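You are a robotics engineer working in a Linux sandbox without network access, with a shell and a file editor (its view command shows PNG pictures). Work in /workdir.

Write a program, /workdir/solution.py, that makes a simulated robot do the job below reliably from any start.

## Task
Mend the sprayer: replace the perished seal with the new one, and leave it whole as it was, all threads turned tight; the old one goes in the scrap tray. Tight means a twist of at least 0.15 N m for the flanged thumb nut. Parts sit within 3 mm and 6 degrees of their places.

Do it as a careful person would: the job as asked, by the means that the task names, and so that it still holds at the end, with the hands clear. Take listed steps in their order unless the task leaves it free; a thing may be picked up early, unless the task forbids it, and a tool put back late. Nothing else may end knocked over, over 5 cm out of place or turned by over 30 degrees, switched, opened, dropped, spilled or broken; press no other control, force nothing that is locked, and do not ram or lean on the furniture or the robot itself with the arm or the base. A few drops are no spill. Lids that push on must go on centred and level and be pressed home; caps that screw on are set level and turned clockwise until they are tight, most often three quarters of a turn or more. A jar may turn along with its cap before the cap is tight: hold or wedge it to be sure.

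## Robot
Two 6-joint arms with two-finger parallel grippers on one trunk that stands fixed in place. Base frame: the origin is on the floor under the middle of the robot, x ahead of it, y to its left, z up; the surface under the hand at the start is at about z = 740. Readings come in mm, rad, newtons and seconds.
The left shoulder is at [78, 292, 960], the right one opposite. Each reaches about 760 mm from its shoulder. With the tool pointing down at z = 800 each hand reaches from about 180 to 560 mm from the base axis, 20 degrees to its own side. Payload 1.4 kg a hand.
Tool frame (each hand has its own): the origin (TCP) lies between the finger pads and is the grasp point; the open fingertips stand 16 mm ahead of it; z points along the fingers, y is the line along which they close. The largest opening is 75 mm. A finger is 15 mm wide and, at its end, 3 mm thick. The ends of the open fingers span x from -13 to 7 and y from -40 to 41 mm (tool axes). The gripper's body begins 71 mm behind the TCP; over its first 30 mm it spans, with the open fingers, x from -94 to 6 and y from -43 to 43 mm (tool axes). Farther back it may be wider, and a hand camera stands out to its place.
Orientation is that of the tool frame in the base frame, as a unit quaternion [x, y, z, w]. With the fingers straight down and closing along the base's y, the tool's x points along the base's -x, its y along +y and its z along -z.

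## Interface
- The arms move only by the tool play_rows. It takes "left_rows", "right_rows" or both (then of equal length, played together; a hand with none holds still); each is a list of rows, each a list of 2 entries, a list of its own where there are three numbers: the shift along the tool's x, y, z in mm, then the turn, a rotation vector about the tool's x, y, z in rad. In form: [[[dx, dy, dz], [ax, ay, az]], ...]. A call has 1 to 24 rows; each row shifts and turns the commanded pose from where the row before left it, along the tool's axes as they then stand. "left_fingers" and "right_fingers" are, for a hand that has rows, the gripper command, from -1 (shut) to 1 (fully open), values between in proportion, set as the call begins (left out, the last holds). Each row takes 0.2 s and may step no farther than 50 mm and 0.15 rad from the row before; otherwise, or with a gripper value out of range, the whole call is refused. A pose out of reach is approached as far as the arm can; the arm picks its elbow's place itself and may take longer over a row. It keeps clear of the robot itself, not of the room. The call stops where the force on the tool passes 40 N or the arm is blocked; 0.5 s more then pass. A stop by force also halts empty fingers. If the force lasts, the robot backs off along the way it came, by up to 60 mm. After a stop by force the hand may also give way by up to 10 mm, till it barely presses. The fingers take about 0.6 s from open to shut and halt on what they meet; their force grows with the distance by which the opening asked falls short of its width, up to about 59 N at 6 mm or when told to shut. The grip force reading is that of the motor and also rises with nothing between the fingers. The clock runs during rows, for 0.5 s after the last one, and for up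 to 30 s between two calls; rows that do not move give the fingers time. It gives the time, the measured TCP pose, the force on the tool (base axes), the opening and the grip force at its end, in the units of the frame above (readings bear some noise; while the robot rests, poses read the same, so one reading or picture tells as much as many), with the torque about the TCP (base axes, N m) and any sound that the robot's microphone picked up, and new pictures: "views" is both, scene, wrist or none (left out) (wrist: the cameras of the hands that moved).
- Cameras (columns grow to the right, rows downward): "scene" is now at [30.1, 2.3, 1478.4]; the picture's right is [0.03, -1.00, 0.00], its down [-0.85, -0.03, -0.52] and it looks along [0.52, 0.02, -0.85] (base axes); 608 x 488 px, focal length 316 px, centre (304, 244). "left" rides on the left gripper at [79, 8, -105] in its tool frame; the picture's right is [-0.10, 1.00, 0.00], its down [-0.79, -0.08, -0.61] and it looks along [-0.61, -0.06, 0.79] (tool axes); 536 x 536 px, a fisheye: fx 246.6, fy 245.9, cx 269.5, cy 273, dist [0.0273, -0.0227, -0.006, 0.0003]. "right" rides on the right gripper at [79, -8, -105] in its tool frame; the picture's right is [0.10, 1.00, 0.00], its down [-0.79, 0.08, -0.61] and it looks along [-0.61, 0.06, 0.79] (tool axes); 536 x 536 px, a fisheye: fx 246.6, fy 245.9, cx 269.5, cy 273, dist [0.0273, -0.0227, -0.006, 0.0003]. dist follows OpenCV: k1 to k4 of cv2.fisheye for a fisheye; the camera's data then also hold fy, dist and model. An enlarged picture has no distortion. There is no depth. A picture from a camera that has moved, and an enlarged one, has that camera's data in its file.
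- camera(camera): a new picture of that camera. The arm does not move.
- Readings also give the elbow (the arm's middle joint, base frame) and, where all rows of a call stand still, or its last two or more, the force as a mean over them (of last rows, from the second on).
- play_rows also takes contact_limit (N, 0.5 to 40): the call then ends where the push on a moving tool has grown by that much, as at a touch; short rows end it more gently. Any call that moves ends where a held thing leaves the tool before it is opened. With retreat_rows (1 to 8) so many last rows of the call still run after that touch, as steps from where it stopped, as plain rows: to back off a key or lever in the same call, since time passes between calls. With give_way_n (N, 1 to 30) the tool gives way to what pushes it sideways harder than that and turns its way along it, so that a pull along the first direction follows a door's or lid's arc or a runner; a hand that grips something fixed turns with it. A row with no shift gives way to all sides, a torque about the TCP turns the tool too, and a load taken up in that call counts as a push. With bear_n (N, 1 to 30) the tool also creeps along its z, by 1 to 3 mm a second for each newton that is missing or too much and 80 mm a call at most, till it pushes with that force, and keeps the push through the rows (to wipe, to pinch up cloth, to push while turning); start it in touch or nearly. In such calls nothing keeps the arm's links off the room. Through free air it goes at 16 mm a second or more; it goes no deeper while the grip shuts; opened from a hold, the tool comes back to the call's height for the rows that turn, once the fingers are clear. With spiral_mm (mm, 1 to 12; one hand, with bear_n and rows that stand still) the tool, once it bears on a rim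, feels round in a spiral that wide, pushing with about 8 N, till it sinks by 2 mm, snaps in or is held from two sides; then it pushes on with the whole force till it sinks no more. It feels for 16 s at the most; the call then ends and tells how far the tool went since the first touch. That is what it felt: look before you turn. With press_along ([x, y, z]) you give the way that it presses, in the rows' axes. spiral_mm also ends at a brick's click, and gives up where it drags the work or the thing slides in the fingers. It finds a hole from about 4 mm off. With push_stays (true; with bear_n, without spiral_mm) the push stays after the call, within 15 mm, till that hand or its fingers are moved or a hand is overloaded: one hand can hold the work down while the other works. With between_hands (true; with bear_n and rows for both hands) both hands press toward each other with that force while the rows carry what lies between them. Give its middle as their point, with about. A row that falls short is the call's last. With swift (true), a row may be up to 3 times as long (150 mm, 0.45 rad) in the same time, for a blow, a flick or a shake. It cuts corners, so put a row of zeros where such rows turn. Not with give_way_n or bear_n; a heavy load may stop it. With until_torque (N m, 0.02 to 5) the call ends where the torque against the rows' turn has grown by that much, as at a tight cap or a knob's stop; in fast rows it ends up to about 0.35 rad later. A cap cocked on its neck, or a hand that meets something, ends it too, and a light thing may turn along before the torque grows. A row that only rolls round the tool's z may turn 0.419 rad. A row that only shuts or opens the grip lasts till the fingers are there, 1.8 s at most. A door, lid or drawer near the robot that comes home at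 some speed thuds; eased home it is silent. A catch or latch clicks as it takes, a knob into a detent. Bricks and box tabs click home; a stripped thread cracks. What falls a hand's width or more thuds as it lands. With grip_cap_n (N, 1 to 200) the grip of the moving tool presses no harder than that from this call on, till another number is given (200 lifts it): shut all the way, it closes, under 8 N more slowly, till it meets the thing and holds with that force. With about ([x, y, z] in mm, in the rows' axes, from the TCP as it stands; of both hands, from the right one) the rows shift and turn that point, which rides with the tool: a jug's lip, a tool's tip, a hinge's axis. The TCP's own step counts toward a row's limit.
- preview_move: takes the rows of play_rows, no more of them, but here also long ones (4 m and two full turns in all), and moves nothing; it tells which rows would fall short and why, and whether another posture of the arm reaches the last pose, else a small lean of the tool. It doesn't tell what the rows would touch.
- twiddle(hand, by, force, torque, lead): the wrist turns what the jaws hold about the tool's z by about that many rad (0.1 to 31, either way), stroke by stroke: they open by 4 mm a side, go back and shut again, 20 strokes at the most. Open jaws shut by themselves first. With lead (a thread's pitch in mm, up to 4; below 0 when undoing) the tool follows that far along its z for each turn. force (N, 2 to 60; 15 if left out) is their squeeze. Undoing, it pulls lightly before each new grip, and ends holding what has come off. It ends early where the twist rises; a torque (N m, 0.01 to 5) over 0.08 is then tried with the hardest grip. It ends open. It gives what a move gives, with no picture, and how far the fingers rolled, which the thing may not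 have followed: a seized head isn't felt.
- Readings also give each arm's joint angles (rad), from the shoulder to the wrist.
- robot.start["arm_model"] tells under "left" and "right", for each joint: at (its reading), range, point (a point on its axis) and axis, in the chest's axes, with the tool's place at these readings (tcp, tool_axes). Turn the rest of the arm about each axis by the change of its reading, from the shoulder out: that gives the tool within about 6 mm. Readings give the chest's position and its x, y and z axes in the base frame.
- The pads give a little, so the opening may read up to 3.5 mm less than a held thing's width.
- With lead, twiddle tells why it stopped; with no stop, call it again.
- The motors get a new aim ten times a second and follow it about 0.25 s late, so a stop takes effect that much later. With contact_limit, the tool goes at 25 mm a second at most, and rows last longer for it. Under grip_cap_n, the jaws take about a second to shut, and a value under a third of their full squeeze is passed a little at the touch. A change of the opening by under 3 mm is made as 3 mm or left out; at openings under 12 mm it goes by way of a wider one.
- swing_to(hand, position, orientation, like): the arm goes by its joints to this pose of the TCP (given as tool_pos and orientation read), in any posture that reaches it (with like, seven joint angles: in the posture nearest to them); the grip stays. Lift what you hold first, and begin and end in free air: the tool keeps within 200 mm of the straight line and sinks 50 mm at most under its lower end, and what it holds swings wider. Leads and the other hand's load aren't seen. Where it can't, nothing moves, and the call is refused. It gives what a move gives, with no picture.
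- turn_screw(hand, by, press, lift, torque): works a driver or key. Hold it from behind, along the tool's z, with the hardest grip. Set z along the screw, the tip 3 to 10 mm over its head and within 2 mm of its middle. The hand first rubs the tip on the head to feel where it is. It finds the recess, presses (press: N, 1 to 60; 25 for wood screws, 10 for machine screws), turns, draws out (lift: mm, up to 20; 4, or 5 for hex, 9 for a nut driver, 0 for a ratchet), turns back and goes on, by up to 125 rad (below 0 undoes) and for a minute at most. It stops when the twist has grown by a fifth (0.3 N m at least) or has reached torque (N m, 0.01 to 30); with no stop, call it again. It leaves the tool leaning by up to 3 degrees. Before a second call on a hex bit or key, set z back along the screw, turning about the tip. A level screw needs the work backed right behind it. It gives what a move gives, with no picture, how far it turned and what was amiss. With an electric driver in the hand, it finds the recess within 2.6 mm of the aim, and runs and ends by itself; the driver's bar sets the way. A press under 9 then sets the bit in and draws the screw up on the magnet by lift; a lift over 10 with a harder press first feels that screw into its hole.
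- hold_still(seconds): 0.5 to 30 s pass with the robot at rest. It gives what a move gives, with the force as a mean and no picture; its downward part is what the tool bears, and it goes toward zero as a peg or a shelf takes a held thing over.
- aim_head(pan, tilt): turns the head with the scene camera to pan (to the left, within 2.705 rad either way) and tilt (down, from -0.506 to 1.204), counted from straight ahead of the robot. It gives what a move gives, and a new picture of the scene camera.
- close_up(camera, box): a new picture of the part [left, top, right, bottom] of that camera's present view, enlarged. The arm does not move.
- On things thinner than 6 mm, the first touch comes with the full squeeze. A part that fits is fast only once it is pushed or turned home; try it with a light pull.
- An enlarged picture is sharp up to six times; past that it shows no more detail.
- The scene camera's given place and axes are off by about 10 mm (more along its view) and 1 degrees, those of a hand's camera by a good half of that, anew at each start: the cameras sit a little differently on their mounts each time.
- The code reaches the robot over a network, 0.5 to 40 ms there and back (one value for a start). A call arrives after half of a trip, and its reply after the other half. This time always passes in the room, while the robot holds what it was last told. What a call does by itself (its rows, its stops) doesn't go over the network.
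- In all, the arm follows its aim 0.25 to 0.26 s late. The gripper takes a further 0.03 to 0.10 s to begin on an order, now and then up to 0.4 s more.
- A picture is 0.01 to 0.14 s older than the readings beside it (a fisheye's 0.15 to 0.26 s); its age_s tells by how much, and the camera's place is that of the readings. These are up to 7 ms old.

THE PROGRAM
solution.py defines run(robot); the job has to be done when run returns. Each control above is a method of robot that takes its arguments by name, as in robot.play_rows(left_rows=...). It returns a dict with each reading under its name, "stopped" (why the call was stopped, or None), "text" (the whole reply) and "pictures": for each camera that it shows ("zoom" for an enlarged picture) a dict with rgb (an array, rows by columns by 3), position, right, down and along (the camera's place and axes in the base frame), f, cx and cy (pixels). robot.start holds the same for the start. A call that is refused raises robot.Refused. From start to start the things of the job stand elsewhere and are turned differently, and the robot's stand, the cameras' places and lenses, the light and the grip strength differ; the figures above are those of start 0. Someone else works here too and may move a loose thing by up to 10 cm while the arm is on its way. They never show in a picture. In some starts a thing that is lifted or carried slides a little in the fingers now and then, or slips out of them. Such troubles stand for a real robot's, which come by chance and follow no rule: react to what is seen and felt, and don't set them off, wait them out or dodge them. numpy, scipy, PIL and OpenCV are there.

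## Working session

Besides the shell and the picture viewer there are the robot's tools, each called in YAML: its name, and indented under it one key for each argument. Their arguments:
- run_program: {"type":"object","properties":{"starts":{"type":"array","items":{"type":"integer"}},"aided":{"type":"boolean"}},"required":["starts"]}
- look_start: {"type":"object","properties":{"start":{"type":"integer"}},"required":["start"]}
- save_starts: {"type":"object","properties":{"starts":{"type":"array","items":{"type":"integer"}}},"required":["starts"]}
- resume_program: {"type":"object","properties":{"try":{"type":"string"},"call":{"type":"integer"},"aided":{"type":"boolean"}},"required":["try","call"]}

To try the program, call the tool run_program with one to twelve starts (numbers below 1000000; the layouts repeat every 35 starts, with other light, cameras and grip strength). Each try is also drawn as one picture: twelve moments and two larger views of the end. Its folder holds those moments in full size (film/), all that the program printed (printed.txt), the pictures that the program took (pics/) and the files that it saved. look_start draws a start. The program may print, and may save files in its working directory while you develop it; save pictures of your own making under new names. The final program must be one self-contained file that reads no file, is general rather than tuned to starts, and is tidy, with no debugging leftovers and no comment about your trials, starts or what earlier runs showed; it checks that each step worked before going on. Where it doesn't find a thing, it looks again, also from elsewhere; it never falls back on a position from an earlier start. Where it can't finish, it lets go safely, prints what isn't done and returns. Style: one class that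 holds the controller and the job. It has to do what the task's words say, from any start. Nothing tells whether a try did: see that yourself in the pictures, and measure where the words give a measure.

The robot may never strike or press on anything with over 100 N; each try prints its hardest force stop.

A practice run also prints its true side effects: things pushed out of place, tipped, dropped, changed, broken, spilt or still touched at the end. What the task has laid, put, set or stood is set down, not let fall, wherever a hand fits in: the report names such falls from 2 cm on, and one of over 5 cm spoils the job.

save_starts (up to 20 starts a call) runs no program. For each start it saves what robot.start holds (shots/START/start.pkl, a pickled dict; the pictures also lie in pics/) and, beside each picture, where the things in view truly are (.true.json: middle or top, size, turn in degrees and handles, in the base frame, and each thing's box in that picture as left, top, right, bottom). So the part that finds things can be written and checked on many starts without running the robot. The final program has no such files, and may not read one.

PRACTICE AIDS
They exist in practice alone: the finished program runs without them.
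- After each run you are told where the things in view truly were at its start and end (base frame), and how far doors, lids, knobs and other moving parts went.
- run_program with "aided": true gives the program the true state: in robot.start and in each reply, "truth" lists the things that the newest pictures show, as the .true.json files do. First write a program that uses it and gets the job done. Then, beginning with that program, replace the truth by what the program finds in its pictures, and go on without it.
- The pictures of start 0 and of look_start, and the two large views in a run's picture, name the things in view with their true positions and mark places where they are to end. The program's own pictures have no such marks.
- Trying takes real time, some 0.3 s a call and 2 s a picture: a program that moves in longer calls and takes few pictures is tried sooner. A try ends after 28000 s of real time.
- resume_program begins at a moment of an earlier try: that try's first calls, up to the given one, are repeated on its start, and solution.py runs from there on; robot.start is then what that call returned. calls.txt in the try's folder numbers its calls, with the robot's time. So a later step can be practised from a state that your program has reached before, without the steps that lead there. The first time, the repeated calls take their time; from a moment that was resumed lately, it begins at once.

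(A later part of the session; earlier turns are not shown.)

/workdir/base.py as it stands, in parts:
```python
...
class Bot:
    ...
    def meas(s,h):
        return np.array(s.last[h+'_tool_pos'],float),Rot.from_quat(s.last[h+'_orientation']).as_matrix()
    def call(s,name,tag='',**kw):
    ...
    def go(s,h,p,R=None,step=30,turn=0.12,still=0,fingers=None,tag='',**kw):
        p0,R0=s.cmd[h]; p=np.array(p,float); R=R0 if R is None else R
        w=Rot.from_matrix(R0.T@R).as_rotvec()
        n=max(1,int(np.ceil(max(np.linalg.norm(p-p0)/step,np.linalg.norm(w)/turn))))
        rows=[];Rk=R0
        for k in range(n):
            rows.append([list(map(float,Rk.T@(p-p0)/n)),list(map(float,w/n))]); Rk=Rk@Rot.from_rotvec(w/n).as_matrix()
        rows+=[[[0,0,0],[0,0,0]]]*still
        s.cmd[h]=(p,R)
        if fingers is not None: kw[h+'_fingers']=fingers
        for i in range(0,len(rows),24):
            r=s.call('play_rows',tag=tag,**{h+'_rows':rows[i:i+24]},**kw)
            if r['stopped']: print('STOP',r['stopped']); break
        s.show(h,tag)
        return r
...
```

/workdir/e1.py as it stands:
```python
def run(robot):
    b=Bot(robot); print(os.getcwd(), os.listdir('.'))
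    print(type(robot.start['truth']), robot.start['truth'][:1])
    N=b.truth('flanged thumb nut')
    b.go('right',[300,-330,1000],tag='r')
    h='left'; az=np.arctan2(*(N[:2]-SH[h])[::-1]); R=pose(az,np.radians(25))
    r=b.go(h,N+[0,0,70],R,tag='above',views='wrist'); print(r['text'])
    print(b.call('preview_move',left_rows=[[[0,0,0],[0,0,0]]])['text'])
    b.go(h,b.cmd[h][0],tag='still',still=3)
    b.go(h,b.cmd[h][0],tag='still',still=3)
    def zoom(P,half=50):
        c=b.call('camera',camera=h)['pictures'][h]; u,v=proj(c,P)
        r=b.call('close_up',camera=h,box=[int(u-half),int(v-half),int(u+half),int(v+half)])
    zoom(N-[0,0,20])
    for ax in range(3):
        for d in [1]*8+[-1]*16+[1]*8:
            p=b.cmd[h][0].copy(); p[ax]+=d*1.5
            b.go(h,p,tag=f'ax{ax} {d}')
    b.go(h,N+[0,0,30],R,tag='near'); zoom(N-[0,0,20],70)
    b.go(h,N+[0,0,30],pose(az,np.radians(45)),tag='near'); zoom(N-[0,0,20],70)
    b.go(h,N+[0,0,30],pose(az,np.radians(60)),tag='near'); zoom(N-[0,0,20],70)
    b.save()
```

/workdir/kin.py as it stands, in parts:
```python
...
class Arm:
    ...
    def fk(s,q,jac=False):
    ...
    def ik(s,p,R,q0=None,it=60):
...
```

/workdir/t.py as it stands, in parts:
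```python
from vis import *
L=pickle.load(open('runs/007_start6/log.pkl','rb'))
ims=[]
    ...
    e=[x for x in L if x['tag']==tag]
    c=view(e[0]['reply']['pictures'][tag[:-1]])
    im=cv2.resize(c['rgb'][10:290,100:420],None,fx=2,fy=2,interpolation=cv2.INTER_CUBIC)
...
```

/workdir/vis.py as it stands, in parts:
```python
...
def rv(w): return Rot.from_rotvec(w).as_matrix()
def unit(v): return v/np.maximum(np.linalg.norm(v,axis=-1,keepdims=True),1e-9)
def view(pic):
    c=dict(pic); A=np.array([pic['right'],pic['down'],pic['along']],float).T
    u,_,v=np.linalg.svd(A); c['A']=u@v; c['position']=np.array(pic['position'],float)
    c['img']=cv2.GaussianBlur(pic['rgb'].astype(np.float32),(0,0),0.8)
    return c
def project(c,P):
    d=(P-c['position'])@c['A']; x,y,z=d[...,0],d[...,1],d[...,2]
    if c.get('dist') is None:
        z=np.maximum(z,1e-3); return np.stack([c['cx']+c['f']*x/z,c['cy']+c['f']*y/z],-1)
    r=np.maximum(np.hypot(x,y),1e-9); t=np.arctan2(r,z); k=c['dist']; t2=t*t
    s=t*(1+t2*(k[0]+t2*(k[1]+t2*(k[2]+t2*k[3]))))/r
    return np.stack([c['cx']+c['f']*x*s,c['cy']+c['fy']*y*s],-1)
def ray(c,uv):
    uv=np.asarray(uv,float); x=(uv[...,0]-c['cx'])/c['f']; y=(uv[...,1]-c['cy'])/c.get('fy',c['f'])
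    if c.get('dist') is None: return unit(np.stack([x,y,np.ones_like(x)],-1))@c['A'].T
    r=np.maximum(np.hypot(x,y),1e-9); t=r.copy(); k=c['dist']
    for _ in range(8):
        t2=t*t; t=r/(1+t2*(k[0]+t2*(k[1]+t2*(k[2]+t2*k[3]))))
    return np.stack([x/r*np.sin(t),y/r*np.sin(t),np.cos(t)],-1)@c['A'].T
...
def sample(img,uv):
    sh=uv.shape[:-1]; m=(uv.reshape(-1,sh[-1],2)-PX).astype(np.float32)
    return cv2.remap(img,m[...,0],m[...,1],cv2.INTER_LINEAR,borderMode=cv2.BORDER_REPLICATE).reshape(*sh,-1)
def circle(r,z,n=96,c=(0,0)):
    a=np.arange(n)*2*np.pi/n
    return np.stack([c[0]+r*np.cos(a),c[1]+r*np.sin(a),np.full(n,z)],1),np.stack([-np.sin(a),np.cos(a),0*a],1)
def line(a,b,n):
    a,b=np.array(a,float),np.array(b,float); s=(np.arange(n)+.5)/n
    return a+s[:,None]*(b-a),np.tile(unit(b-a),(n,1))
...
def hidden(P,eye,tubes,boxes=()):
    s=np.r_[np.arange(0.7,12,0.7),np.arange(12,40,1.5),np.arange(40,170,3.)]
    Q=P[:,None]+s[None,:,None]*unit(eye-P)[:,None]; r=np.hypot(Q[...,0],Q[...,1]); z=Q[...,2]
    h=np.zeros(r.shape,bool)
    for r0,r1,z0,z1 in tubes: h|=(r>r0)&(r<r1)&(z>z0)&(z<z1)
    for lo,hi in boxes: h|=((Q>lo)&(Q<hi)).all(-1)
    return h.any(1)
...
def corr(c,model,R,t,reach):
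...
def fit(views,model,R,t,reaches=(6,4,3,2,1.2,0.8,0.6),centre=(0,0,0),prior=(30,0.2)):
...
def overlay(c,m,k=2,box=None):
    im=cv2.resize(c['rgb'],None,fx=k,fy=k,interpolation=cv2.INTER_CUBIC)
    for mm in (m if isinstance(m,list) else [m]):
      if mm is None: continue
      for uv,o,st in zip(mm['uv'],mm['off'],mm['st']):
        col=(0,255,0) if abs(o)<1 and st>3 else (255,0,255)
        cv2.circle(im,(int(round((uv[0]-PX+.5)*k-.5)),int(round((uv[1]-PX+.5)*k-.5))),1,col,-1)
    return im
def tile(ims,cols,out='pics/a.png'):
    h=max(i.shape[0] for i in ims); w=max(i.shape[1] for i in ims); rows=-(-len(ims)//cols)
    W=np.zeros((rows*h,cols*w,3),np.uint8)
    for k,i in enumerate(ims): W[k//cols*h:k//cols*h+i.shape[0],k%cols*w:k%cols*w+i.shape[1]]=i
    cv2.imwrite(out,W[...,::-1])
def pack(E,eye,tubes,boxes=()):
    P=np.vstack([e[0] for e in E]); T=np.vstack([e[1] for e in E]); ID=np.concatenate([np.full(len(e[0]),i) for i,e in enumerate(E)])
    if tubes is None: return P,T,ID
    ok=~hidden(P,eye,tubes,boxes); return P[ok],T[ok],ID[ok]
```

View /workdir/pics/a.png

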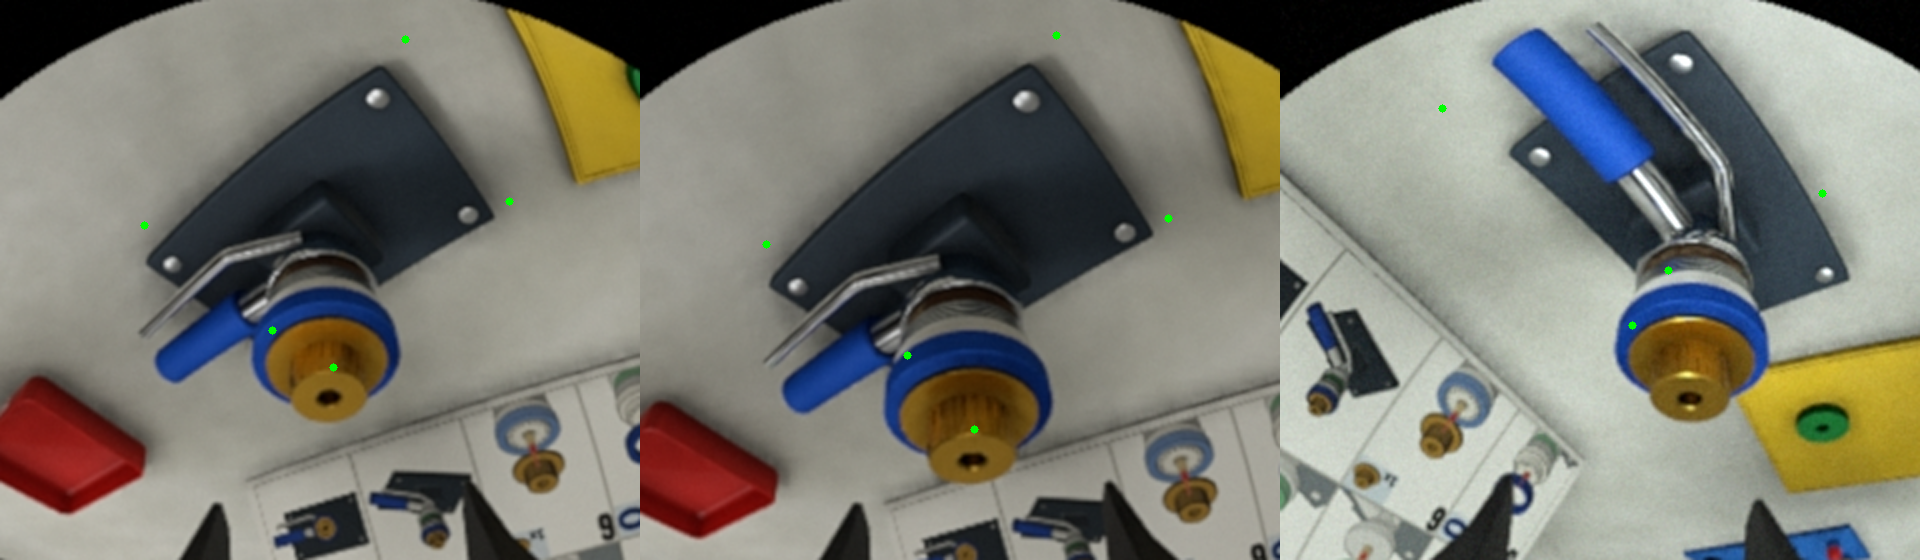

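```bash
cd /workdir; cat >> vis.py <<'E'
def tensor(c,sigma):
    im=np.sqrt(c['img']+10); gx=cv2.Sobel(im,cv2.CV_32F,1,0)/8; gy=cv2.Sobel(im,cv2.CV_32F,0,1)/8
    xx,xy,yy=(gx*gx).mean(2),(gx*gy).mean(2),(gy*gy).mean(2); n=xx+yy+0.25**2
    return cv2.GaussianBlur(np.dstack([(xx-yy)/n,2*xy/n]),(0,0),sigma)
def sweep(c,model,R,t,centre,span,step,rolls=(0,),depths=(1,),keep=3):
    """turn the model about the camera by up to span rad; best poses"""
    E=tensor(c,max(1.,0.6*step*c['f'])); eye=c['position']; out=[]
    P,T,_=model(R.T@(eye-t),c); o=R@centre+t; d=unit(o-eye); a=unit(np.cross(d,c['A'][:,1])); b=np.cross(d,a)
    g=np.arange(-span,span+1e-9,step); u,v=[x.ravel() for x in np.meshgrid(g,g)]
    D=Rot.from_rotvec(u[:,None]*a+v[:,None]*b).as_matrix()
    for roll in rolls:
        for k in depths:
            Q=rv(d*roll); W=(P@R.T+t-o)@Q.T+(o-eye)*k; V=T@R.T@Q.T
            uv=project(c,np.einsum('hij,nj->hni',D,W)+eye); tv=unit(project(c,np.einsum('hij,nj->hni',D,W+.5*V)+eye)-uv)
            e=sample(E,uv); s=(e[...,0]*(tv[...,1]**2-tv[...,0]**2)-e[...,1]*2*tv[...,0]*tv[...,1]).mean(1)
            i=s.argmax(); out.append((s[i],D[i]@Q@R,D[i]@(Q@(t-o)+(o-eye)*k)+eye))
    return sorted(out,key=lambda x:-x[0])[:keep]
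def rod(a,b,r,eye,n=10):
    a,b=np.array(a,float),np.array(b,float); u=unit(b-a); e=eye-a; e=e-u*(e@u); d=np.linalg.norm(e); e/=d; w=np.cross(u,e)
    L=[line(a+o,b+o,n) for o in (r*(e*r/d+s*w*np.sqrt(1-(r/d)**2)) for s in (1,-1))]
    return np.vstack([l[0] for l in L]),np.vstack([l[1] for l in L])
def slab(hx,hy,h,rho,eye,n=24):
    """outline of a plate with rounded edges"""
    E=[]
    for ax,half,other in ((0,hx,hy),(1,hy,hx)):
        for s in (-1,1):
            out=np.zeros(3); out[ax]=s; u=np.zeros(3); u[1-ax]=1
            z=rho if eye[ax]*s>half else h-rho
            c=out*(half-rho)+[0,0,z]; nn=unit(np.cross(u,eye-c)); nn*=np.sign(nn@out)
            E.append(line(c+rho*nn-u*(other-5),c+rho*nn+u*(other-5),n))
    return np.vstack([e[0] for e in E]),np.vstack([e[1] for e in E])
E
cat > cal1.py <<'E'
from vis import *
from scipy.optimize import least_squares
G=dict(hy=85,hp=10,rho=1.5,rx=43,ry=73,rr=5,rz=10.3,hz0=48,hz1=48,hr=13,hx=0,ringr=29,ringzt=123,ringz0=114.,flr=23.5,flz=126.5,knr=13,knz=143.5,hole=4.,holez=143)
def mk(G,allp=False):
  def model(eye,c):
    E=[slab(55,G['hy'],G['hp'],G['rho'],eye)]
    E+=[circle(G['rr'],G['rz'],12,(sx*G['rx'],sy*G['ry'])) for sx in(-1,1) for sy in(-1,1)]
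    E+=[rod((G['hx'],-65,G['hz0']),(G['hx'],-122,G['hz1']),G['hr'],eye)]
    E+=[circle(G['ringr'],G['ringzt'],64),circle(G['ringr'],G['ringz0'],64),circle(G['flr'],G['flz'],64),circle(G['knr'],G['knz'],48),circle(G['hole'],G['holez'],16)]
    if allp: return pack(E,eye,None)
    P,T,ID=pack(E,eye,None)
    hid=hidden(P,eye,[(0,25,60,82),(0,22.5,82,92),(0,24.5,92,104),(0,26.5,104,114),(0,28.8,114,123),(0,23.3,124,126.5),(0,12.8,126,143)],[((-22,-25,0),(22,25,45))])
    hid|=(ID!=5)&hidden(P,eye,[],[((-13,-127,35),(13,0,61))])
    model.keep=np.nonzero(~hid)[0]
    return P[~hid],T[~hid],ID[~hid]
  return model
S=[]
for run,xy in (('007_start6',(465,61)),('007_start12',(415,61))):
    L=pickle.load(open(f'runs/{run}/log.pkl','rb'))
    for tag in ['left%d'%i for i in range(6)]+['right%d'%i for i in range(3)]:
        e=[x for x in L if x['tag']==tag]; h=tag[:-1]
        vs=[view(e[0]['reply']['pictures'][h]),view(e[2]['reply']['pictures']['zoom'])]
        t0=np.array([*xy,740.]); m=mk(G)
        best=max((fit(vs[:1],m,R,t,centre=np.array([0,0,70.])) for s,R,t in sweep(vs[0],m,np.eye(3),t0,np.array([0,0,70.]),0.2,0.016,(-.08,0,.08),(.93,1,1.07))),key=lambda x:x[2])
        S.append(dict(vs=vs,R=best[0],t=best[1],t0=t0,tag=run+tag,last=e[0]['last'],h=h))
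keys=list(G)
for it,reach in enumerate((3,2,1.5,1,0.8)):
    C=[]
    for s in S:
        m=mk(G); s['R'],s['t'],s['q'],_=fit(s['vs'],m,s['R'],s['t'],reaches=(reach,reach),centre=np.array([0,0,70.]))
        for c in s['vs']:
            k=corr(c,m,s['R'],s['t'],reach); k['ids']=m.keep[k['idx']]; C.append((S.index(s) if 0 else [id(x) for x in S].index(id(s)),c,k))
    def res(x):
        g=dict(zip(keys,x)); m=mk(g,True); out=[]
        for i,c,k in C:
            d=x[len(keys)+6*i:][:6]; R=rv(d[3:]/100)@S[i]['R']; t=S[i]['t']+d[:3]
            P=m(k['eye'],c)[0][k['ids']]
            out.append((((project(c,P@R.T+t)-k['uv'])*k['n']).sum(1)-k['off'])*np.clip((k['st']-2)/6,0,1)/max(1,k['scale']*.4))
        return np.concatenate(out+[(x[:len(keys)]-x0[:len(keys)])*.05,[(g['ringr']-28.9)*3]])
    x0=np.r_[[G[k] for k in keys],np.zeros(6*len(S))]
    r=least_squares(res,x0,loss='cauchy',f_scale=.4,max_nfev=6)
    G=dict(zip(keys,r.x))
    for i,s in enumerate(S):
        d=r.x[len(keys)+6*i:][:6]; s['R']=rv(d[3:]/100)@s['R']; s['t']=s['t']+d[:3]
    print({k:round(float(v),2) for k,v in G.items()},np.median(np.abs(r.fun)))
for s in S:
    p=np.array(s['last'][s['h']+'_tool_pos']); true=s['R'].T@(p-s['t'])+s['t0']
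    print(s['tag'],round(s['q'],2),'rot',np.degrees(Rot.from_matrix(s['R'].T).as_rotvec()),'tcp err',true-p)
ims=[]
for i in (1,7,11):
    for j,c in enumerate(S[i]['vs']):
        im=overlay(c,corr(c,mk(G),S[i]['R'],S[i]['t'],1),2 if j==0 else 1)
        ims.append(im[:560,220:800] if j==0 else im)
tile(ims[::2]+ims[1::2],3)
E
time python3 cal1.py
```

```text
{'hy': 85.25, 'hp': 11.35, 'rho': 2.36, 'rx': 42.39, 'ry': 72.42, 'rr': 5.06, 'rz': 13.52, 'hz0': 48.27, 'hz1': 48.76, 'hr': 14.12, 'hx': -0.87, 'ringr': 29.1, 'ringzt': 121.69, 'ringz0': 112.37, 'flr': 23.69, 'flz': 124.8, 'knr': 13.71, 'knz': 142.22, 'hole': 4.17, 'holez': 141.69} 0.30237609256397224
{'hy': 84.97, 'hp': 6.35, 'rho': 0.24, 'rx': 42.18, 'ry': 72.06, 'rr': 5.14, 'rz': 10.21, 'hz0': 44.71, 'hz1': 44.77, 'hr': 14.71, 'hx': -1.04, 'ringr': 28.93, 'ringzt': 117.69, 'ringz0': 108.58, 'flr': 23.58, 'flz': 120.93, 'knr': 13.95, 'knz': 137.94, 'hole': 4.17, 'holez': 141.69} 0.21163008186019747
{'hy': 85.0, 'hp': 8.55, 'rho': 1.56, 'rx': 42.19, 'ry': 72.08, 'rr': 5.13, 'rz': 11.49, 'hz0': 42.84, 'hz1': 41.78, 'hr': 15.57, 'hx': 0.13, 'ringr': 28.95, 'ringzt': 119.07, 'ringz0': 109.95, 'flr': 23.58, 'flz': 120.93, 'knr': 14.0, 'knz': 139.34, 'hole': 4.17, 'holez': 141.69} 0.19800357950898118
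{'hy': 85.02, 'hp': 8.58, 'rho': 1.57, 'rx': 42.19, 'ry': 72.13, 'rr': 5.15, 'rz': 11.5, 'hz0': 44.4, 'hz1': 38.51, 'hr': 15.91, 'hx': -0.09, 'ringr': 28.94, 'ringzt': 119.19, 'ringz0': 110.06, 'flr': 23.58, 'flz': 120.93, 'knr': 13.99, 'knz': 139.45, 'hole': 4.17, 'holez': 141.69} 0.1994962075962043
{'hy': 85.01, 'hp': 8.65, 'rho': 1.63, 'rx': 42.18, 'ry': 72.13, 'rr': 5.15, 'rz': 11.57, 'hz0': 39.06, 'hz1': 30.96, 'hr': 16.55, 'hx': 2.9, 'ringr': 28.93, 'ringzt': 119.26, 'ringz0': 110.14, 'flr': 23.58, 'flz': 120.93, 'knr': 13.98, 'knz': 139.52, 'hole': 4.17, 'holez': 141.69} 0.19056545233653804
007_start6left0 0.86 rot [ 1.4   0.13 -3.03] tcp err [-9.69  7.66 -3.22]
007_start6left1 0.88 rot [ 1.93 -0.03 -2.85] tcp err [-10.01   8.11  -5.69]
007_start6left2 0.88 rot [ 1.97 -0.02 -2.85] tcp err [-10.11   8.02  -6.16]
007_start6left3 0.9 rot [ 2.1   0.85 -2.9 ] tcp err [-12.12   2.47  -6.2 ]
007_start6left4 0.87 rot [ 1.48 -0.64 -3.1 ] tcp err [-5.32 10.6  -5.53]
007_start6left5 0.83 rot [ 2.65 -0.18 -2.43] tcp err [-9.1   8.28 -9.82]
007_start6right0 0.86 rot [-5.67  1.98  4.26] tcp err [  3.29 -23.18 -11.12]
007_start6right1 0.62 rot [-6.43  1.82 -0.05] tcp err [  2.11 -24.14 -15.35]
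007_start6right2 0.86 rot [-6.34  1.54  3.88] tcp err [  3.55 -24.75 -16.31]
007_start12left0 0.85 rot [ 0.14  2.98 -0.71] tcp err [ -3.05   0.94 -11.88]
007_start12left1 0.88 rot [ 0.5   2.93 -1.01] tcp err [ -2.08   1.34 -13.7 ]
007_start12left2 0.86 rot [ 0.45  2.92 -1.07] tcp err [ -1.59   1.47 -13.71]
007_start12left3 0.9 rot [ 0.2   3.13 -0.98] tcp err [  1.     2.32 -14.  ]
007_start12left4 0.91 rot [ 0.53  2.66 -1.14] tcp err [ -5.13   1.01 -12.75]
007_start12left5 0.81 rot [ 0.86  2.87 -1.48] tcp err [ -0.33   0.37 -15.07]
007_start12right0 0.92 rot [-1.13  0.42 -2.31] tcp err [-2.3  -6.21 -2.36]
007_start12right1 0.91 rot [-0.91  0.77 -2.2 ] tcp err [-3.19 -6.57 -4.46]
007_start12right2 0.91 rot [-0.94  0.8  -2.09] tcp err [-4.06 -6.36 -4.31]
real	1m28.401s
user	1m33.053s
sys	0m0.710s
```

View /workdir/pics/a.png

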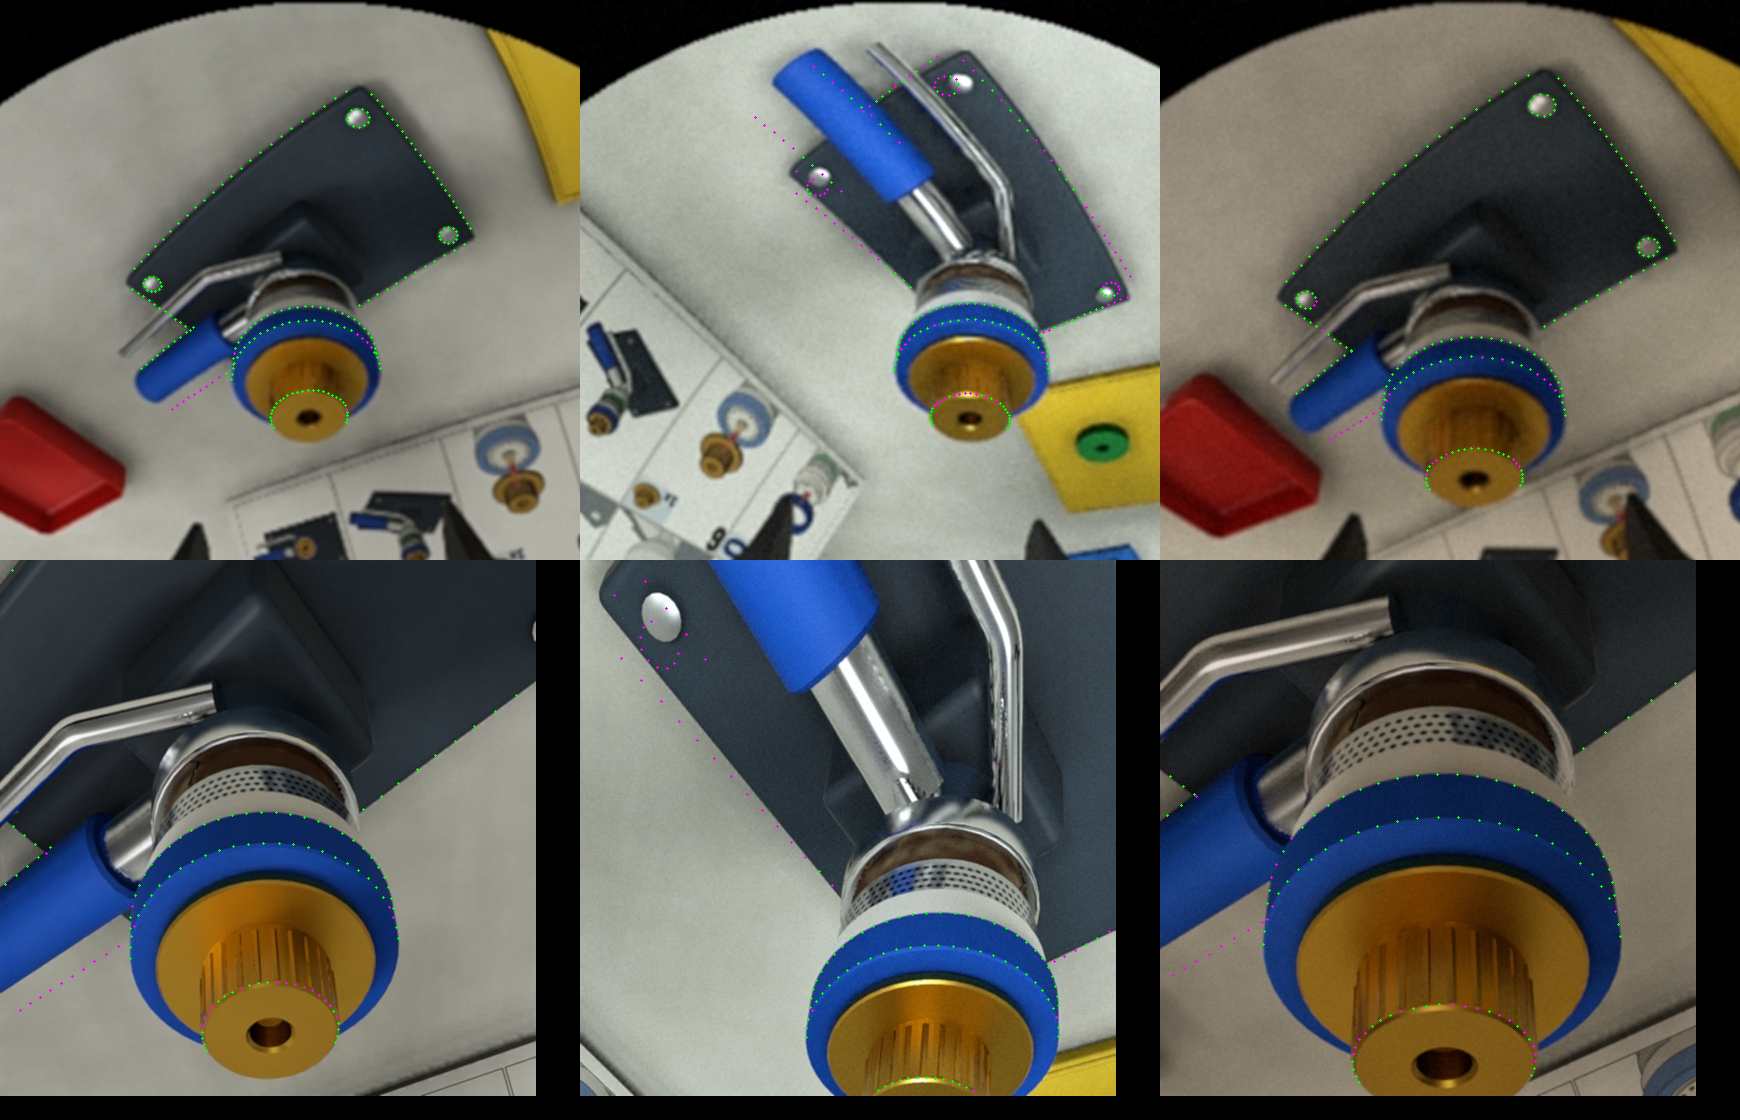

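```bash
cd /workdir; python3 - <<'E'
import re
s=open('cal1.py').read()
s=s.replace("G=dict(hy=85,hp=10,rho=1.5,rx=43,ry=73,rr=5,rz=10.3,hz0=48,hz1=48,hr=13,hx=0,ringr=29,ringzt=123,ringz0=114.,flr=23.5,flz=126.5,knr=13,knz=143.5,hole=4.,holez=143)",
"G=dict(hy=85,hp=12.5,rho=1.6,rx=42.2,ry=72.1,rr=5.1,rz=15.3,hz0=60,hz1=60,hr=12,hx=0,ringr=29,ringzt=123.1,ringz0=114.,flr=23.5,flz=126.6,knr=14,knz=143.4,hole=4.,holez=143,z0=0)")
s=s.replace("E=[slab(55,G['hy'],G['hp'],G['rho'],eye)]","P,T=slab(55,G['hy'],G['hp']-G['z0'],G['rho'],eye-[0,0,G['z0']]); E=[(P+[0,0,G['z0']],T)]")
s=s.replace("(0,28.8,114,123),(0,23.3,124,126.5),(0,12.8,126,143)","(0,28.6,114,122.8),(0,23.2,124,126.2),(4.6,13.6,126,143)").replace("((-13,-127,35),(13,0,61))","((-12,-127,40),(12,0,72))")
s=s.replace("[(g['ringr']-28.9)*3]","[(g['ringr']-28.9)*3,(g['ringz0']-114)*30]")
s=s.replace("keys=list(G)\n","""keys=list(G)
best=[]
Es=[tensor(s['vs'][0],1.5) for s in S]
for z0 in range(36,80,2):
  for z1 in range(26,90,2):
    for r in (11,12,13,14):
      sc=0
      for s,E in zip(S,Es):
        c=s['vs'][0]; P,T=rod((0,-65,z0),(0,-122,z1),r,s['R'].T@(c['position']-s['t'])); W=P@s['R'].T+s['t']; uv=project(c,W); tv=unit(project(c,W+.3*T@s['R'].T)-uv); e=sample(E,uv[None])[0]
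        sc+=(e[...,0]*(tv[...,1]**2-tv[...,0]**2)-e[...,1]*2*tv[...,0]*tv[...,1]).mean()
      best.append((sc/len(S),z0,z1,r))
print(sorted(best)[-3:]); _,G['hz0'],G['hz1'],G['hr']=max(best)
""").replace("(3,2,1.5,1,0.8)","(1.5,1,0.8)")
open('cal1.py','w').write(s)
E
python3 cal1.py | cut -c1-400 | head -4
cat > fing.py <<'E'
from vis import *
def tool(last,h): return Rot.from_quat(last[h+'_orientation']).as_matrix(),np.array(last[h+'_tool_pos'])
L=pickle.load(open('runs/006_start0/log.pkl','rb'))
e=[x for x in L if x['name']=='close_up'][2]; c=view(e['reply']['pictures']['zoom']); R,p=tool(e['last'],'left')
g=c['img'].mean(2); 
# left finger of that picture
pts_in=[];pts_out=[]
rows=[]
for v in range(236,400):
    row=g[v,:200]; d=row<110
    if d.sum()==0: continue
    i=np.nonzero(d)[0]; a,b=i[0],i[-1]
    ua=a-(110-row[a])/(row[a-1]-row[a]) if a>0 else None; ub=b+(110-row[b])/(row[b+1]-row[b])
    rows.append((v+.5,None if ua is None else ua+.5,ub+.5))
def wire(d):
    eye=R.T@(c['position']-p)+d; O=[];I=[]
    for v,a,b in rows:
        if a is not None:
            r=R.T@ray(c,[a,v]); O.append(eye+r*(7-eye[0])/r[0])
        r=R.T@ray(c,[b,v]); I.append(eye+r*(-37.5-eye[1])/r[1])
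    return np.array(O),np.array(I)
def mk(O,I):
    def model(eye,c):
        E=[]
        for X in (O[2::5],I[2::5]):
            T=unit(np.gradient(X,axis=0))
            E+=[(X,T),(X*[1,-1,1],T*[1,-1,1])]
        tip=(O[0]+I[0])/2
        for s in (1,-1): E+=[(np.array([O[0]*[1,s,1]+[0,s*k,0] for k in (.0,.3,.6)]),np.tile([0,1.,0],(3,1)))]
        return pack(E,eye,None)
    return model
V=[]
for s in range(35):
    st=pickle.load(open(f'shots/{s}/start.pkl','rb'))
    for h in ('left','right'): V.append((view(st['pictures'][h]),*tool(st,h),h))
d=np.zeros(3)
for it in range(3):
    O,I=wire(d); m=mk(O,I); D=[]
    for cc,RR,pp,h in V:
        _,R1,t1=sweep(cc,m,RR,pp,np.array([0,0,10.]),0.1,0.008,(0,),(.96,1,1.04))[0]
        t1=t1+R1@[0,0,10]-RR@[0,0,10]
        R2,t2,q,_=fit([cc],m,RR,t1,reaches=(3,2,1,1,.6),centre=np.array([0,0,10.]),prior=(30,0.01))
        D.append(np.r_[RR.T@(t2-pp),np.degrees(Rot.from_matrix(RR.T@R2).as_rotvec()),q])
    D=np.array(D); print(it,d,np.median(D,0),D.mean(0),D.std(0),D[:,6].min()); d=d+D[:,:3].mean(0)
print(D[::2].mean(0),D[1::2].mean(0)); print(np.abs(D).max(0)); print(O[::8],I[::10])
E
python3 fing.py
```

```text
[(np.float64(0.6531866687630298), 42, 30, 12), (np.float64(0.6540074296396409), 40, 30, 12), (np.float64(0.6543734307674874), 40, 32, 12)]
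{'hy': 85.26, 'hp': 12.87, 'rho': 2.24, 'rx': 42.37, 'ry': 72.44, 'rr': 5.16, 'rz': 15.08, 'hz0': 40.29, 'hz1': 30.79, 'hr': 12.69, 'hx': 0.18, 'ringr': 29.05, 'ringzt': 123.16, 'ringz0': 114.0, 'flr': 23.61, 'flz': 126.44, 'knr': 14.04, 'knz': 143.51, 'hole': 4.17, 'holez': 143.38, 'z0': 1.9} 0.23898297927165268
{'hy': 85.1, 'hp': 11.87, 'rho': 0.45, 'rx': 42.24, 'ry': 72.23, 'rr': 5.16, 'rz': 15.44, 'hz0': 39.91, 'hz1': 30.71, 'hr': 12.79, 'hx': 0.45, 'ringr': 28.99, 'ringzt': 123.12, 'ringz0': 114.0, 'flr': 23.62, 'flz': 126.37, 'knr': 14.01, 'knz': 143.42, 'hole': 4.17, 'holez': 143.27, 'z0': 4.53} 0.21808058666886015
{'hy': 85.11, 'hp': 11.9, 'rho': 0.53, 'rx': 42.26, 'ry': 72.24, 'rr': 5.15, 'rz': 15.39, 'hz0': 39.73, 'hz1': 30.51, 'hr': 12.8, 'hx': 0.55, 'ringr': 28.99, 'ringzt': 123.13, 'ringz0': 114.0, 'flr': 23.62, 'flz': 126.37, 'knr': 14.01, 'knz': 143.43, 'hole': 4.17, 'holez': 143.27, 'z0': 4.38} 0.21573061398778248Traceback (most recent call last):
  File "/workdir/fing.py", line 13, in <module>
    ua=a-(110-row[a])/(row[a-1]-row[a]) if a>0 else None; ub=b+(110-row[b])/(row[b+1]-row[b])
                                                                             ~~~^^^^^
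IndexError: index 200 is out of bounds for axis 0 with size 200
```

```bash
cd /workdir; sed -i 's/row=g\[v,:200\]; d=row<110/row=g[v,:200]; d=(row<110)\&(np.arange(200)<150)/' fing.py; python3 fing.py
```

```text
0 [0. 0. 0.] [ 0.41 -0.   -5.72  0.04 -0.04 -0.03  0.86] [ 0.92 -0.08 -6.62  0.05 -0.04 -0.02  0.81] [4.17 3.88 4.33 0.34 0.11 0.22 0.14] 0.4298245614035088
1 [ 0.92 -0.08 -6.62] [ 1.53  0.06 -1.35 -0.02 -0.07 -0.04  0.87] [ 0.78  0.08 -1.63  0.02 -0.06 -0.01  0.85] [4.49 3.72 4.53 0.3  0.11 0.23 0.09] 0.5
2 [ 1.7   0.   -8.25] [ 0.83  0.06 -0.16 -0.03 -0.07 -0.03  0.87] [ 0.08  0.09 -0.32  0.02 -0.07 -0.02  0.86] [4.52 3.76 4.64 0.28 0.12 0.23 0.08] 0.49122807017543857
[-0.92  0.86 -1.02  0.05 -0.09 -0.08  0.85] [ 1.09 -0.69  0.38 -0.01 -0.06  0.04  0.86]
[ 9.11 14.23 10.13  0.8   0.31  0.73  0.95]
[[  7.   -38.54  13.33]
 [  7.   -39.73  10.22]
 [  7.   -40.3    7.12]
 [  7.   -40.84   4.12]
 [  7.   -41.36   1.22]
 [  7.   -41.87  -1.59]
 [  7.   -42.37  -4.32]
 [  7.   -42.85  -6.95]
 [  7.   -43.32  -9.51]
 [  7.   -43.81 -11.98]
 [  7.   -44.45 -14.37]
 [  7.   -45.4  -16.64]
 [  7.   -46.32 -18.85]
 [  7.   -47.23 -21.01]] [[  7.71 -37.5   12.02]
 [  2.41 -37.5   16.22]
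 [ -0.33 -37.5   16.19]
 [ -3.22 -37.5   16.3 ]
 [ -5.88 -37.5   15.99]
 [ -7.66 -37.5   14.4 ]
 [ -9.37 -37.5   12.72]
 [-10.96 -37.5   10.91]
 [-12.55 -37.5    9.12]
 [-33.16 -37.5   30.3 ]
 [-23.98 -37.5   15.26]
 [-40.99 -37.5   30.74]
 [-18.87 -37.5    2.11]
 [-20.27 -37.5    0.22]
 [-21.63 -37.5   -1.69]
 [-22.9  -37.5   -3.66]]
```

```bash
cd /workdir; cat >> vis.py <<'E'
FINGER_OUT=np.array([[7,39.0,12.6],[7,39.73,10.22],[7,40.84,4.12],[7,42.37,-4.32],[7,43.81,-11.98]])
FINGER_IN=np.array([[3.6,37.5,16.2],[-4.5,37.5,16.25]]),np.array([[-6.6,37.5,15.5],[-12.55,37.5,9.12],[-18.87,37.5,2.11],[-22.9,37.5,-3.66]])
def poly(X,per=2.):
    L=[line(a,b,max(1,int(np.linalg.norm(b-a)/per))) for a,b in zip(X[:-1],X[1:])]
    return np.vstack([l[0] for l in L]),np.vstack([l[1] for l in L])
def fingers(width=75.):
    def model(eye,c):
        E=[poly(FINGER_OUT),poly(FINGER_IN[0],1.),poly(FINGER_IN[1],1.5),line((7,38.0,13.4),(7,38.8,13.4),4)]
        E=[((P-[0,(75-width)/2,0])*[1,s,1],T*[1,s,1]) for P,T in E for s in (1,-1)]
        return pack(E,eye,None)
    return model
def tool(last,h): return Rot.from_quat(last[h+'_orientation']).as_matrix(),np.array(last[h+'_tool_pos'])
def mount(vs,R,p):
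    m=fingers(); o=np.array([0,0,10.]); res=[]
    for _,R1,t1 in sweep(vs[0],m,R,p,o,0.14,0.008,(0,),(.88,.92,.96,1,1.04,1.08,1.12)):
        R2,t2,q,C=fit(vs,m,R,t1+R1@o-R@o,reaches=(3,2,1,1,.6,.4),centre=o,prior=(30,0.001))
        res.append((q,R.T@(t2-p),C))
    return max(res,key=lambda x:x[0])
GS=dict(hy=85.1,hp=11.9,rho=.5,rx=42.25,ry=72.25,rr=5.15,rz=15.4,hz0=39.8,hz1=30.6,hr=12.7,z0=4.)
def stand_edges(eye,G=GS):
    P,T=slab(55,G['hy'],G['hp']-G['z0'],G['rho'],eye-[0,0,G['z0']])
    return [(P+[0,0,G['z0']],T)]+[circle(G['rr'],G['rz'],12,(sx*G['rx'],sy*G['ry'])) for sx in(-1,1) for sy in(-1,1)]+[rod((0,-65,G['hz0']),(0,-122,G['hz1']),G['hr'],eye)]
def whole(eye,c):
    E=stand_edges(eye)+[circle(29,123.1,64),circle(29,114,64),circle(23.6,126.4,64),circle(14,143.4,48),circle(4.17,143.3,16)]
    P,T,ID=pack(E,eye,None)
    hid=hidden(P,eye,[(0,25,60,82),(0,22.5,82,92),(0,24.5,92,104),(0,26.5,104,114),(0,28.6,114,122.8),(0,23.2,124,126.2),(4.6,13.6,126,143)],[((-22,-25,0),(22,25,45))])
    hid|=(ID!=5)&hidden(P,eye,[],[((-12,-127,20),(12,0,55))])
    return P[~hid],T[~hid],ID[~hid]
E
cat > t.py <<'E'
from vis import *
from kin import Arm,J
from scipy.optimize import least_squares
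for run,xy,s in (('007_start6',(465,61),6),('007_start12',(415,61),12)):
    L=pickle.load(open(f'runs/{run}/log.pkl','rb')); st=pickle.load(open(f'shots/{s}/start.pkl','rb'))
    for h,n in (('left',6),('right',3)):
        e=[x for x in L if x['tag']==h+'0'][0]; z=[x for x in L if x['tag']==h+'tips'][0]
        vs=[view(e['reply']['pictures'][h]),view(z['reply']['pictures']['zoom'])]
        q,off,_=mount(vs,*tool(e['last'],h)); q0,off0,_=mount([view(st['pictures'][h])],*tool(st,h)); print(run,h,'mount',round(q,2),off,round(q0,2),off0)
        A=Arm(st['arm_model'][h]); O=[]
        for i in range(n):
            e=[x for x in L if x['tag']==h+str(i)]; Rt,pt=tool(e[0]['last'],h)
            vs=[view(e[0]['reply']['pictures'][h]),view(e[2]['reply']['pictures']['zoom'])]
            for v in vs: v['position']=v['position']-Rt@off
            t0=np.array([*xy,740.]); o=np.array([0,0,70.])
            R,t,q,_=max((fit(vs,whole,*fit(vs[:1],whole,R,t,centre=o)[:2],centre=o,reaches=(2,1,.6)) for s,R,t in sweep(vs[0],whole,np.eye(3),t0,o,0.2,0.016,(-.08,0,.08),(.93,1,1.07))),key=lambda x:x[2])
            qq=np.array(e[0]['last'][h+'_joint angles'])[J]; pf,Rf=A.fk(qq)
            O.append((qq,R.T@Rt,R.T@(pt-t)+t0,Rt,pt))
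            print('  ',i,round(q,2),np.degrees(Rot.from_matrix(R.T).as_rotvec()),O[-1][2]-pt,'fk',pf-pt)
        def res(x):
            out=[x[:6]/0.05*.3,x[6:9]/5*.3]
            for qq,R,p,Rt,pt in O:
                p0,R0=A.fk(qq); p1,R1=A.fk(qq+x[:6]); out+=[pt+p1-p0+x[6:9]*0-p,np.degrees(Rot.from_matrix(R1@R0.T@Rt@R.T).as_rotvec())*2]
            return np.concatenate(out)
        r=least_squares(res,np.zeros(9)); print('  dq',np.degrees(r.x[:6])); print(r.fun[9:].reshape(-1,6)/[1,1,1,2,2,2])
E
python3 t.py
```

```text
007_start6 left mount 0.95 [-8.78  1.25  3.21] 0.96 [-9.08  1.1   2.6 ]
   0 0.93 [ 1.38  0.16 -3.21] [-1.56  4.02  0.32] fk [ 0.22  0.33 -0.4 ]
   1 0.97 [ 1.91 -0.05 -2.96] [-1.96  4.27 -0.53] fk [-0.    0.3  -0.49]
   2 0.95 [ 1.91 -0.03 -2.95] [-1.96  4.16 -1.17] fk [0.83 0.4  0.13]
   3 0.96 [ 2.11  0.81 -2.92] [-3.2   3.78 -1.25] fk [ 0.12 -0.13  0.08]
   4 0.92 [ 1.45 -0.7  -3.09] [-0.84  2.78 -0.6 ] fk [ 0.2  -0.17  0.06]
   5 0.87 [ 2.64 -0.17 -2.49] [-1.33  4.54 -2.86] fk [ 0.03  0.09 -0.32]
  dq [ 0.11  0.08 -0.11  1.    0.32 -3.31]
[[-0.3   0.2  -0.63  0.09  0.09 -0.02]
 [ 0.13 -0.2  -0.51  0.02  0.04 -0.02]
 [ 0.14 -0.11  0.08  0.05 -0.   -0.01]
 [-0.01  0.81  0.47  0.06 -0.07 -0.08]
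 [-0.11  0.07 -0.38 -0.1   0.17  0.09]
 [-0.08 -0.67  0.95 -0.15 -0.19  0.01]]
007_start6 right mount 0.77 [-6.18  5.08  3.47] 0.84 [-6.19  5.12  5.2 ]
   0 0.89 [-5.53  1.9   4.21] [  4.01 -15.31  -8.12] fk [-0.06  0.08  0.08]
   1 0.93 [-6.16  1.4   3.88] [  4.68 -16.22 -11.14] fk [-0.02 -0.04 -0.04]
   2 0.75 [-6.23  1.69  0.56] [  3.7  -16.72 -12.43] fk [-0.02 -0.14  0.32]
  dq [-0.84  3.5  -4.97  6.43  1.16 -4.97]
[[-0.91 -0.94  0.37 -0.04 -0.18 -0.93]
 [-0.46 -0.14 -0.88  0.08 -0.11 -1.18]
 [ 1.18  0.89  0.18  0.17 -0.23  2.13]]
007_start12 left mount 0.91 [ 0.61  4.86 -7.19] 0.89 [ 0.85  4.28 -8.18]
   0 0.94 [ 0.14  2.99 -0.82] [-2.29  6.65 -0.54] fk [0.2  0.28 0.04]
   1 0.94 [ 0.47  2.92 -1.07] [-2.08  7.46 -3.22] fk [ 0.03 -0.05  0.09]
   2 0.95 [ 0.42  2.9  -1.11] [-1.72  7.7  -3.22] fk [0.19 0.13 0.41]
   3 0.95 [ 0.24  3.11 -0.99] [-2.45  7.17 -3.47] fk [ 0.15  0.07 -0.14]
   4 0.93 [ 0.49  2.61 -1.14] [-1.76  6.31 -2.42] fk [ 0.2  -0.56  0.51]
   5 0.87 [ 0.84  2.87 -1.57] [-1.62  7.44 -5.66] fk [-0.21 -0.03  0.07]
  dq [-1.34  1.14 -1.41  2.9  -2.07 -1.76]
[[-0.73 -0.14 -0.39 -0.05  0.07 -0.03]
 [ 0.03  0.15 -0.06 -0.05 -0.08 -0.03]
 [-0.18 -0.12 -0.32  0.04 -0.08 -0.01]
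 [-0.34  0.92 -0.25  0.42  0.16  0.01]
 [ 0.1   0.46 -0.14 -0.55 -0.03  0.19]
 [ 0.58 -1.31  0.99  0.13 -0.39  0.24]]
007_start12 right mount 0.93 [0.94 0.35 4.36] 0.88 [1.06 0.02 3.63]
   0 0.94 [-1.07  0.36 -2.36] [-2.4  -5.86 -2.4 ] fk [-0.07  0.69  0.01]
   1 0.96 [-0.86  0.71 -2.21] [-2.56 -5.54 -4.31] fk [0.3  0.15 0.1 ]
   2 0.95 [-0.88  0.75 -2.1 ] [-3.36 -5.28 -4.32] fk [ 0.06 -0.27  0.01]
  dq [ 0.09 -0.24  0.79  0.64  1.4   1.86]
[[-0.29  0.29 -0.79 -0.12  0.1   0.17]
 [-0.14  0.13  0.35 -0.03  0.05 -0.03]
 [ 0.45 -0.32  0.43 -0.01  0.01 -0.14]]
```

```bash
cd /workdir; cat > t.py <<'E'
from vis import *
from kin import Arm,J
import matplotlib
E
cat > t.py <<'E'
from vis import *
from kin import Arm,J
L=pickle.load(open('runs/005_start0/log.pkl','rb')); st=pickle.load(open('shots/0/start.pkl','rb')); A=Arm(st['arm_model']['left'])
Q=[];C=[]
for e in L:
    if e['name']!='play_rows' or 'left_rows' not in e['kw']: continue
    R,p=tool(e['last'],'left'); q0=np.array(e['last']['left_joint angles'])[J]
    Q.append(A.ik(p,R,q0)[0]); C.append(A.ik(*e['cmd']['left'],q0)[0])
Q=np.array(Q);C=np.array(C)
im=np.full((6*150,1300,3),255,np.uint8)
for j in range(6):
    for X,col in ((C,(255,0,0)),(Q,(0,0,255))):
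        y=(X[:100,j]-C[0,j]); sc=65/np.abs(C[:100,j]-C[0,j]).max() if j<4 else 3000
        sc=min(sc,3000)
        cv2.polylines(im,[np.stack([np.arange(100)*13,j*150+75-y*sc],1).astype(np.int32)],False,col,1)
    cv2.putText(im,f'j{j} {1000*65/sc:.0f} mrad',(5,j*150+15),0,.5,(0,0,0))
tile([im],1)
print(np.percentile((Q-C)[:100]*1000,[2,25,50,75,98],axis=0)); print((Q-C)[-3:]*1000)
for run,s in (('007_start6',6),('007_start12',12)):
  L=pickle.load(open(f'runs/{run}/log.pkl','rb')); st=pickle.load(open(f'shots/{s}/start.pkl','rb'))
  for h in ('left',):
    A=Arm(st['arm_model'][h]); qp=A.at
    for e in L:
        if e['name']!='play_rows' or h+'_rows' not in e['kw']: continue
        R,p=tool(e['last'],h); q0=np.array(e['last'][h+'_joint angles'])[J]
        q=A.ik(p,R,q0)[0]; c=A.ik(*e['cmd'][h],q0)[0]; print(run,np.round((q-qp),2),np.round((q-c)*1000,1)); qp=q
E
python3 t.py
```

```text
[[ -5.84 -13.03 -12.52 -10.68  -6.15  -4.9 ]
 [ -1.88  -7.78  -7.22  -3.75  -0.62   0.38]
 [  1.98   4.99   0.32   1.72   3.36   4.91]
 [  3.71  10.12   9.4    6.76   4.72   6.81]
 [  5.94  16.46  16.55  12.78   6.31   9.82]]
[[  3.54 -11.4   -9.71   7.69   4.66   4.88]
 [  2.5    9.29  -3.71   2.79   2.31   2.72]
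 [  3.68   7.58  -4.65   6.69   5.86   5.12]]
007_start6 [-0.85 -0.11  0.22 -0.1   0.01 -0.85] [-6.5 -3.2 14.1 -2.9  7.2 -4.5]
007_start6 [ 0.88  0.34 -0.32 -0.29 -0.01  0.35] [ -0.8 -13.3  19.8  -4.7  -8.4  -1.5]
007_start6 [ 0.    0.06  0.   -0.25  0.   -0.  ] [ -0.3 -25.5  29.9  -8.   -3.7  -1.6]
007_start6 [ 0.    0.02  0.1  -0.12  0.    0.  ] [  0.9 -17.4   6.3  -0.6  -2.6   1.4]
007_start6 [ 0.04  0.04 -0.06  0.1   0.25  0.58] [ -0.1 -17.6  21.2 -12.9  -3.7  -8. ]
007_start6 [-0.07  0.   -0.    0.   -0.5  -1.17] [  4.  -16.5  18.8 -12.9   7.9   7.7]
007_start6 [ 0.03 -0.33  0.58 -0.57  0.24  0.58] [-3.4  7.9 -0.9  1.9 -9.6 -4.8]
007_start6 [ 0.01 -0.33  0.04  0.28  0.01  0.01] [  3.2   5.3   6.2 -14.6  -1.3   2.4]
007_start6 [-0.87  0.18 -0.33  0.85 -0.   -0.34] [  4.  -11.9   7.3   4.7  -6.3   2. ]
007_start12 [-0.76  0.04  0.04 -0.08  0.01 -0.75] [ 1.1 -6.7 10.5 -0.8  9.5  3.1]
007_start12 [ 0.93  0.18 -0.08 -0.36 -0.    0.34] [ 0.8 -7.2 15.8 -4.4  0.8 -2.5]
007_start12 [-0.    0.09 -0.01 -0.25  0.    0.  ] [-0.3  1.3  1.1  2.1  1.  -0.3]
007_start12 [ 0.    0.01  0.1  -0.13 -0.    0.  ] [ 0.4 -6.5 -8.7  7.   0.9 -0.2]
007_start12 [ 0.04  0.04 -0.05  0.1   0.25  0.59] [-1.3 -7.7  4.4 -2.2 -2.2 -5. ]
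007_start12 [-0.08 -0.01  0.01 -0.01 -0.5  -1.18] [  6.8 -12.5  13.8  -8.9   7.5   7. ]
007_start12 [ 0.03 -0.32  0.51 -0.52  0.25  0.59] [-1.2 11.6 -0.1  0.2 -0.2 -1.1]
007_start12 [-0.   -0.35  0.    0.35 -0.    0.  ] [-1.5  6.5 16.1 -9.  -0.9 -1.1]
007_start12 [-0.93  0.34 -0.47  0.81 -0.   -0.34] [ -3.9 -13.8  18.2  -8.2  -1.3  -3.9]
```

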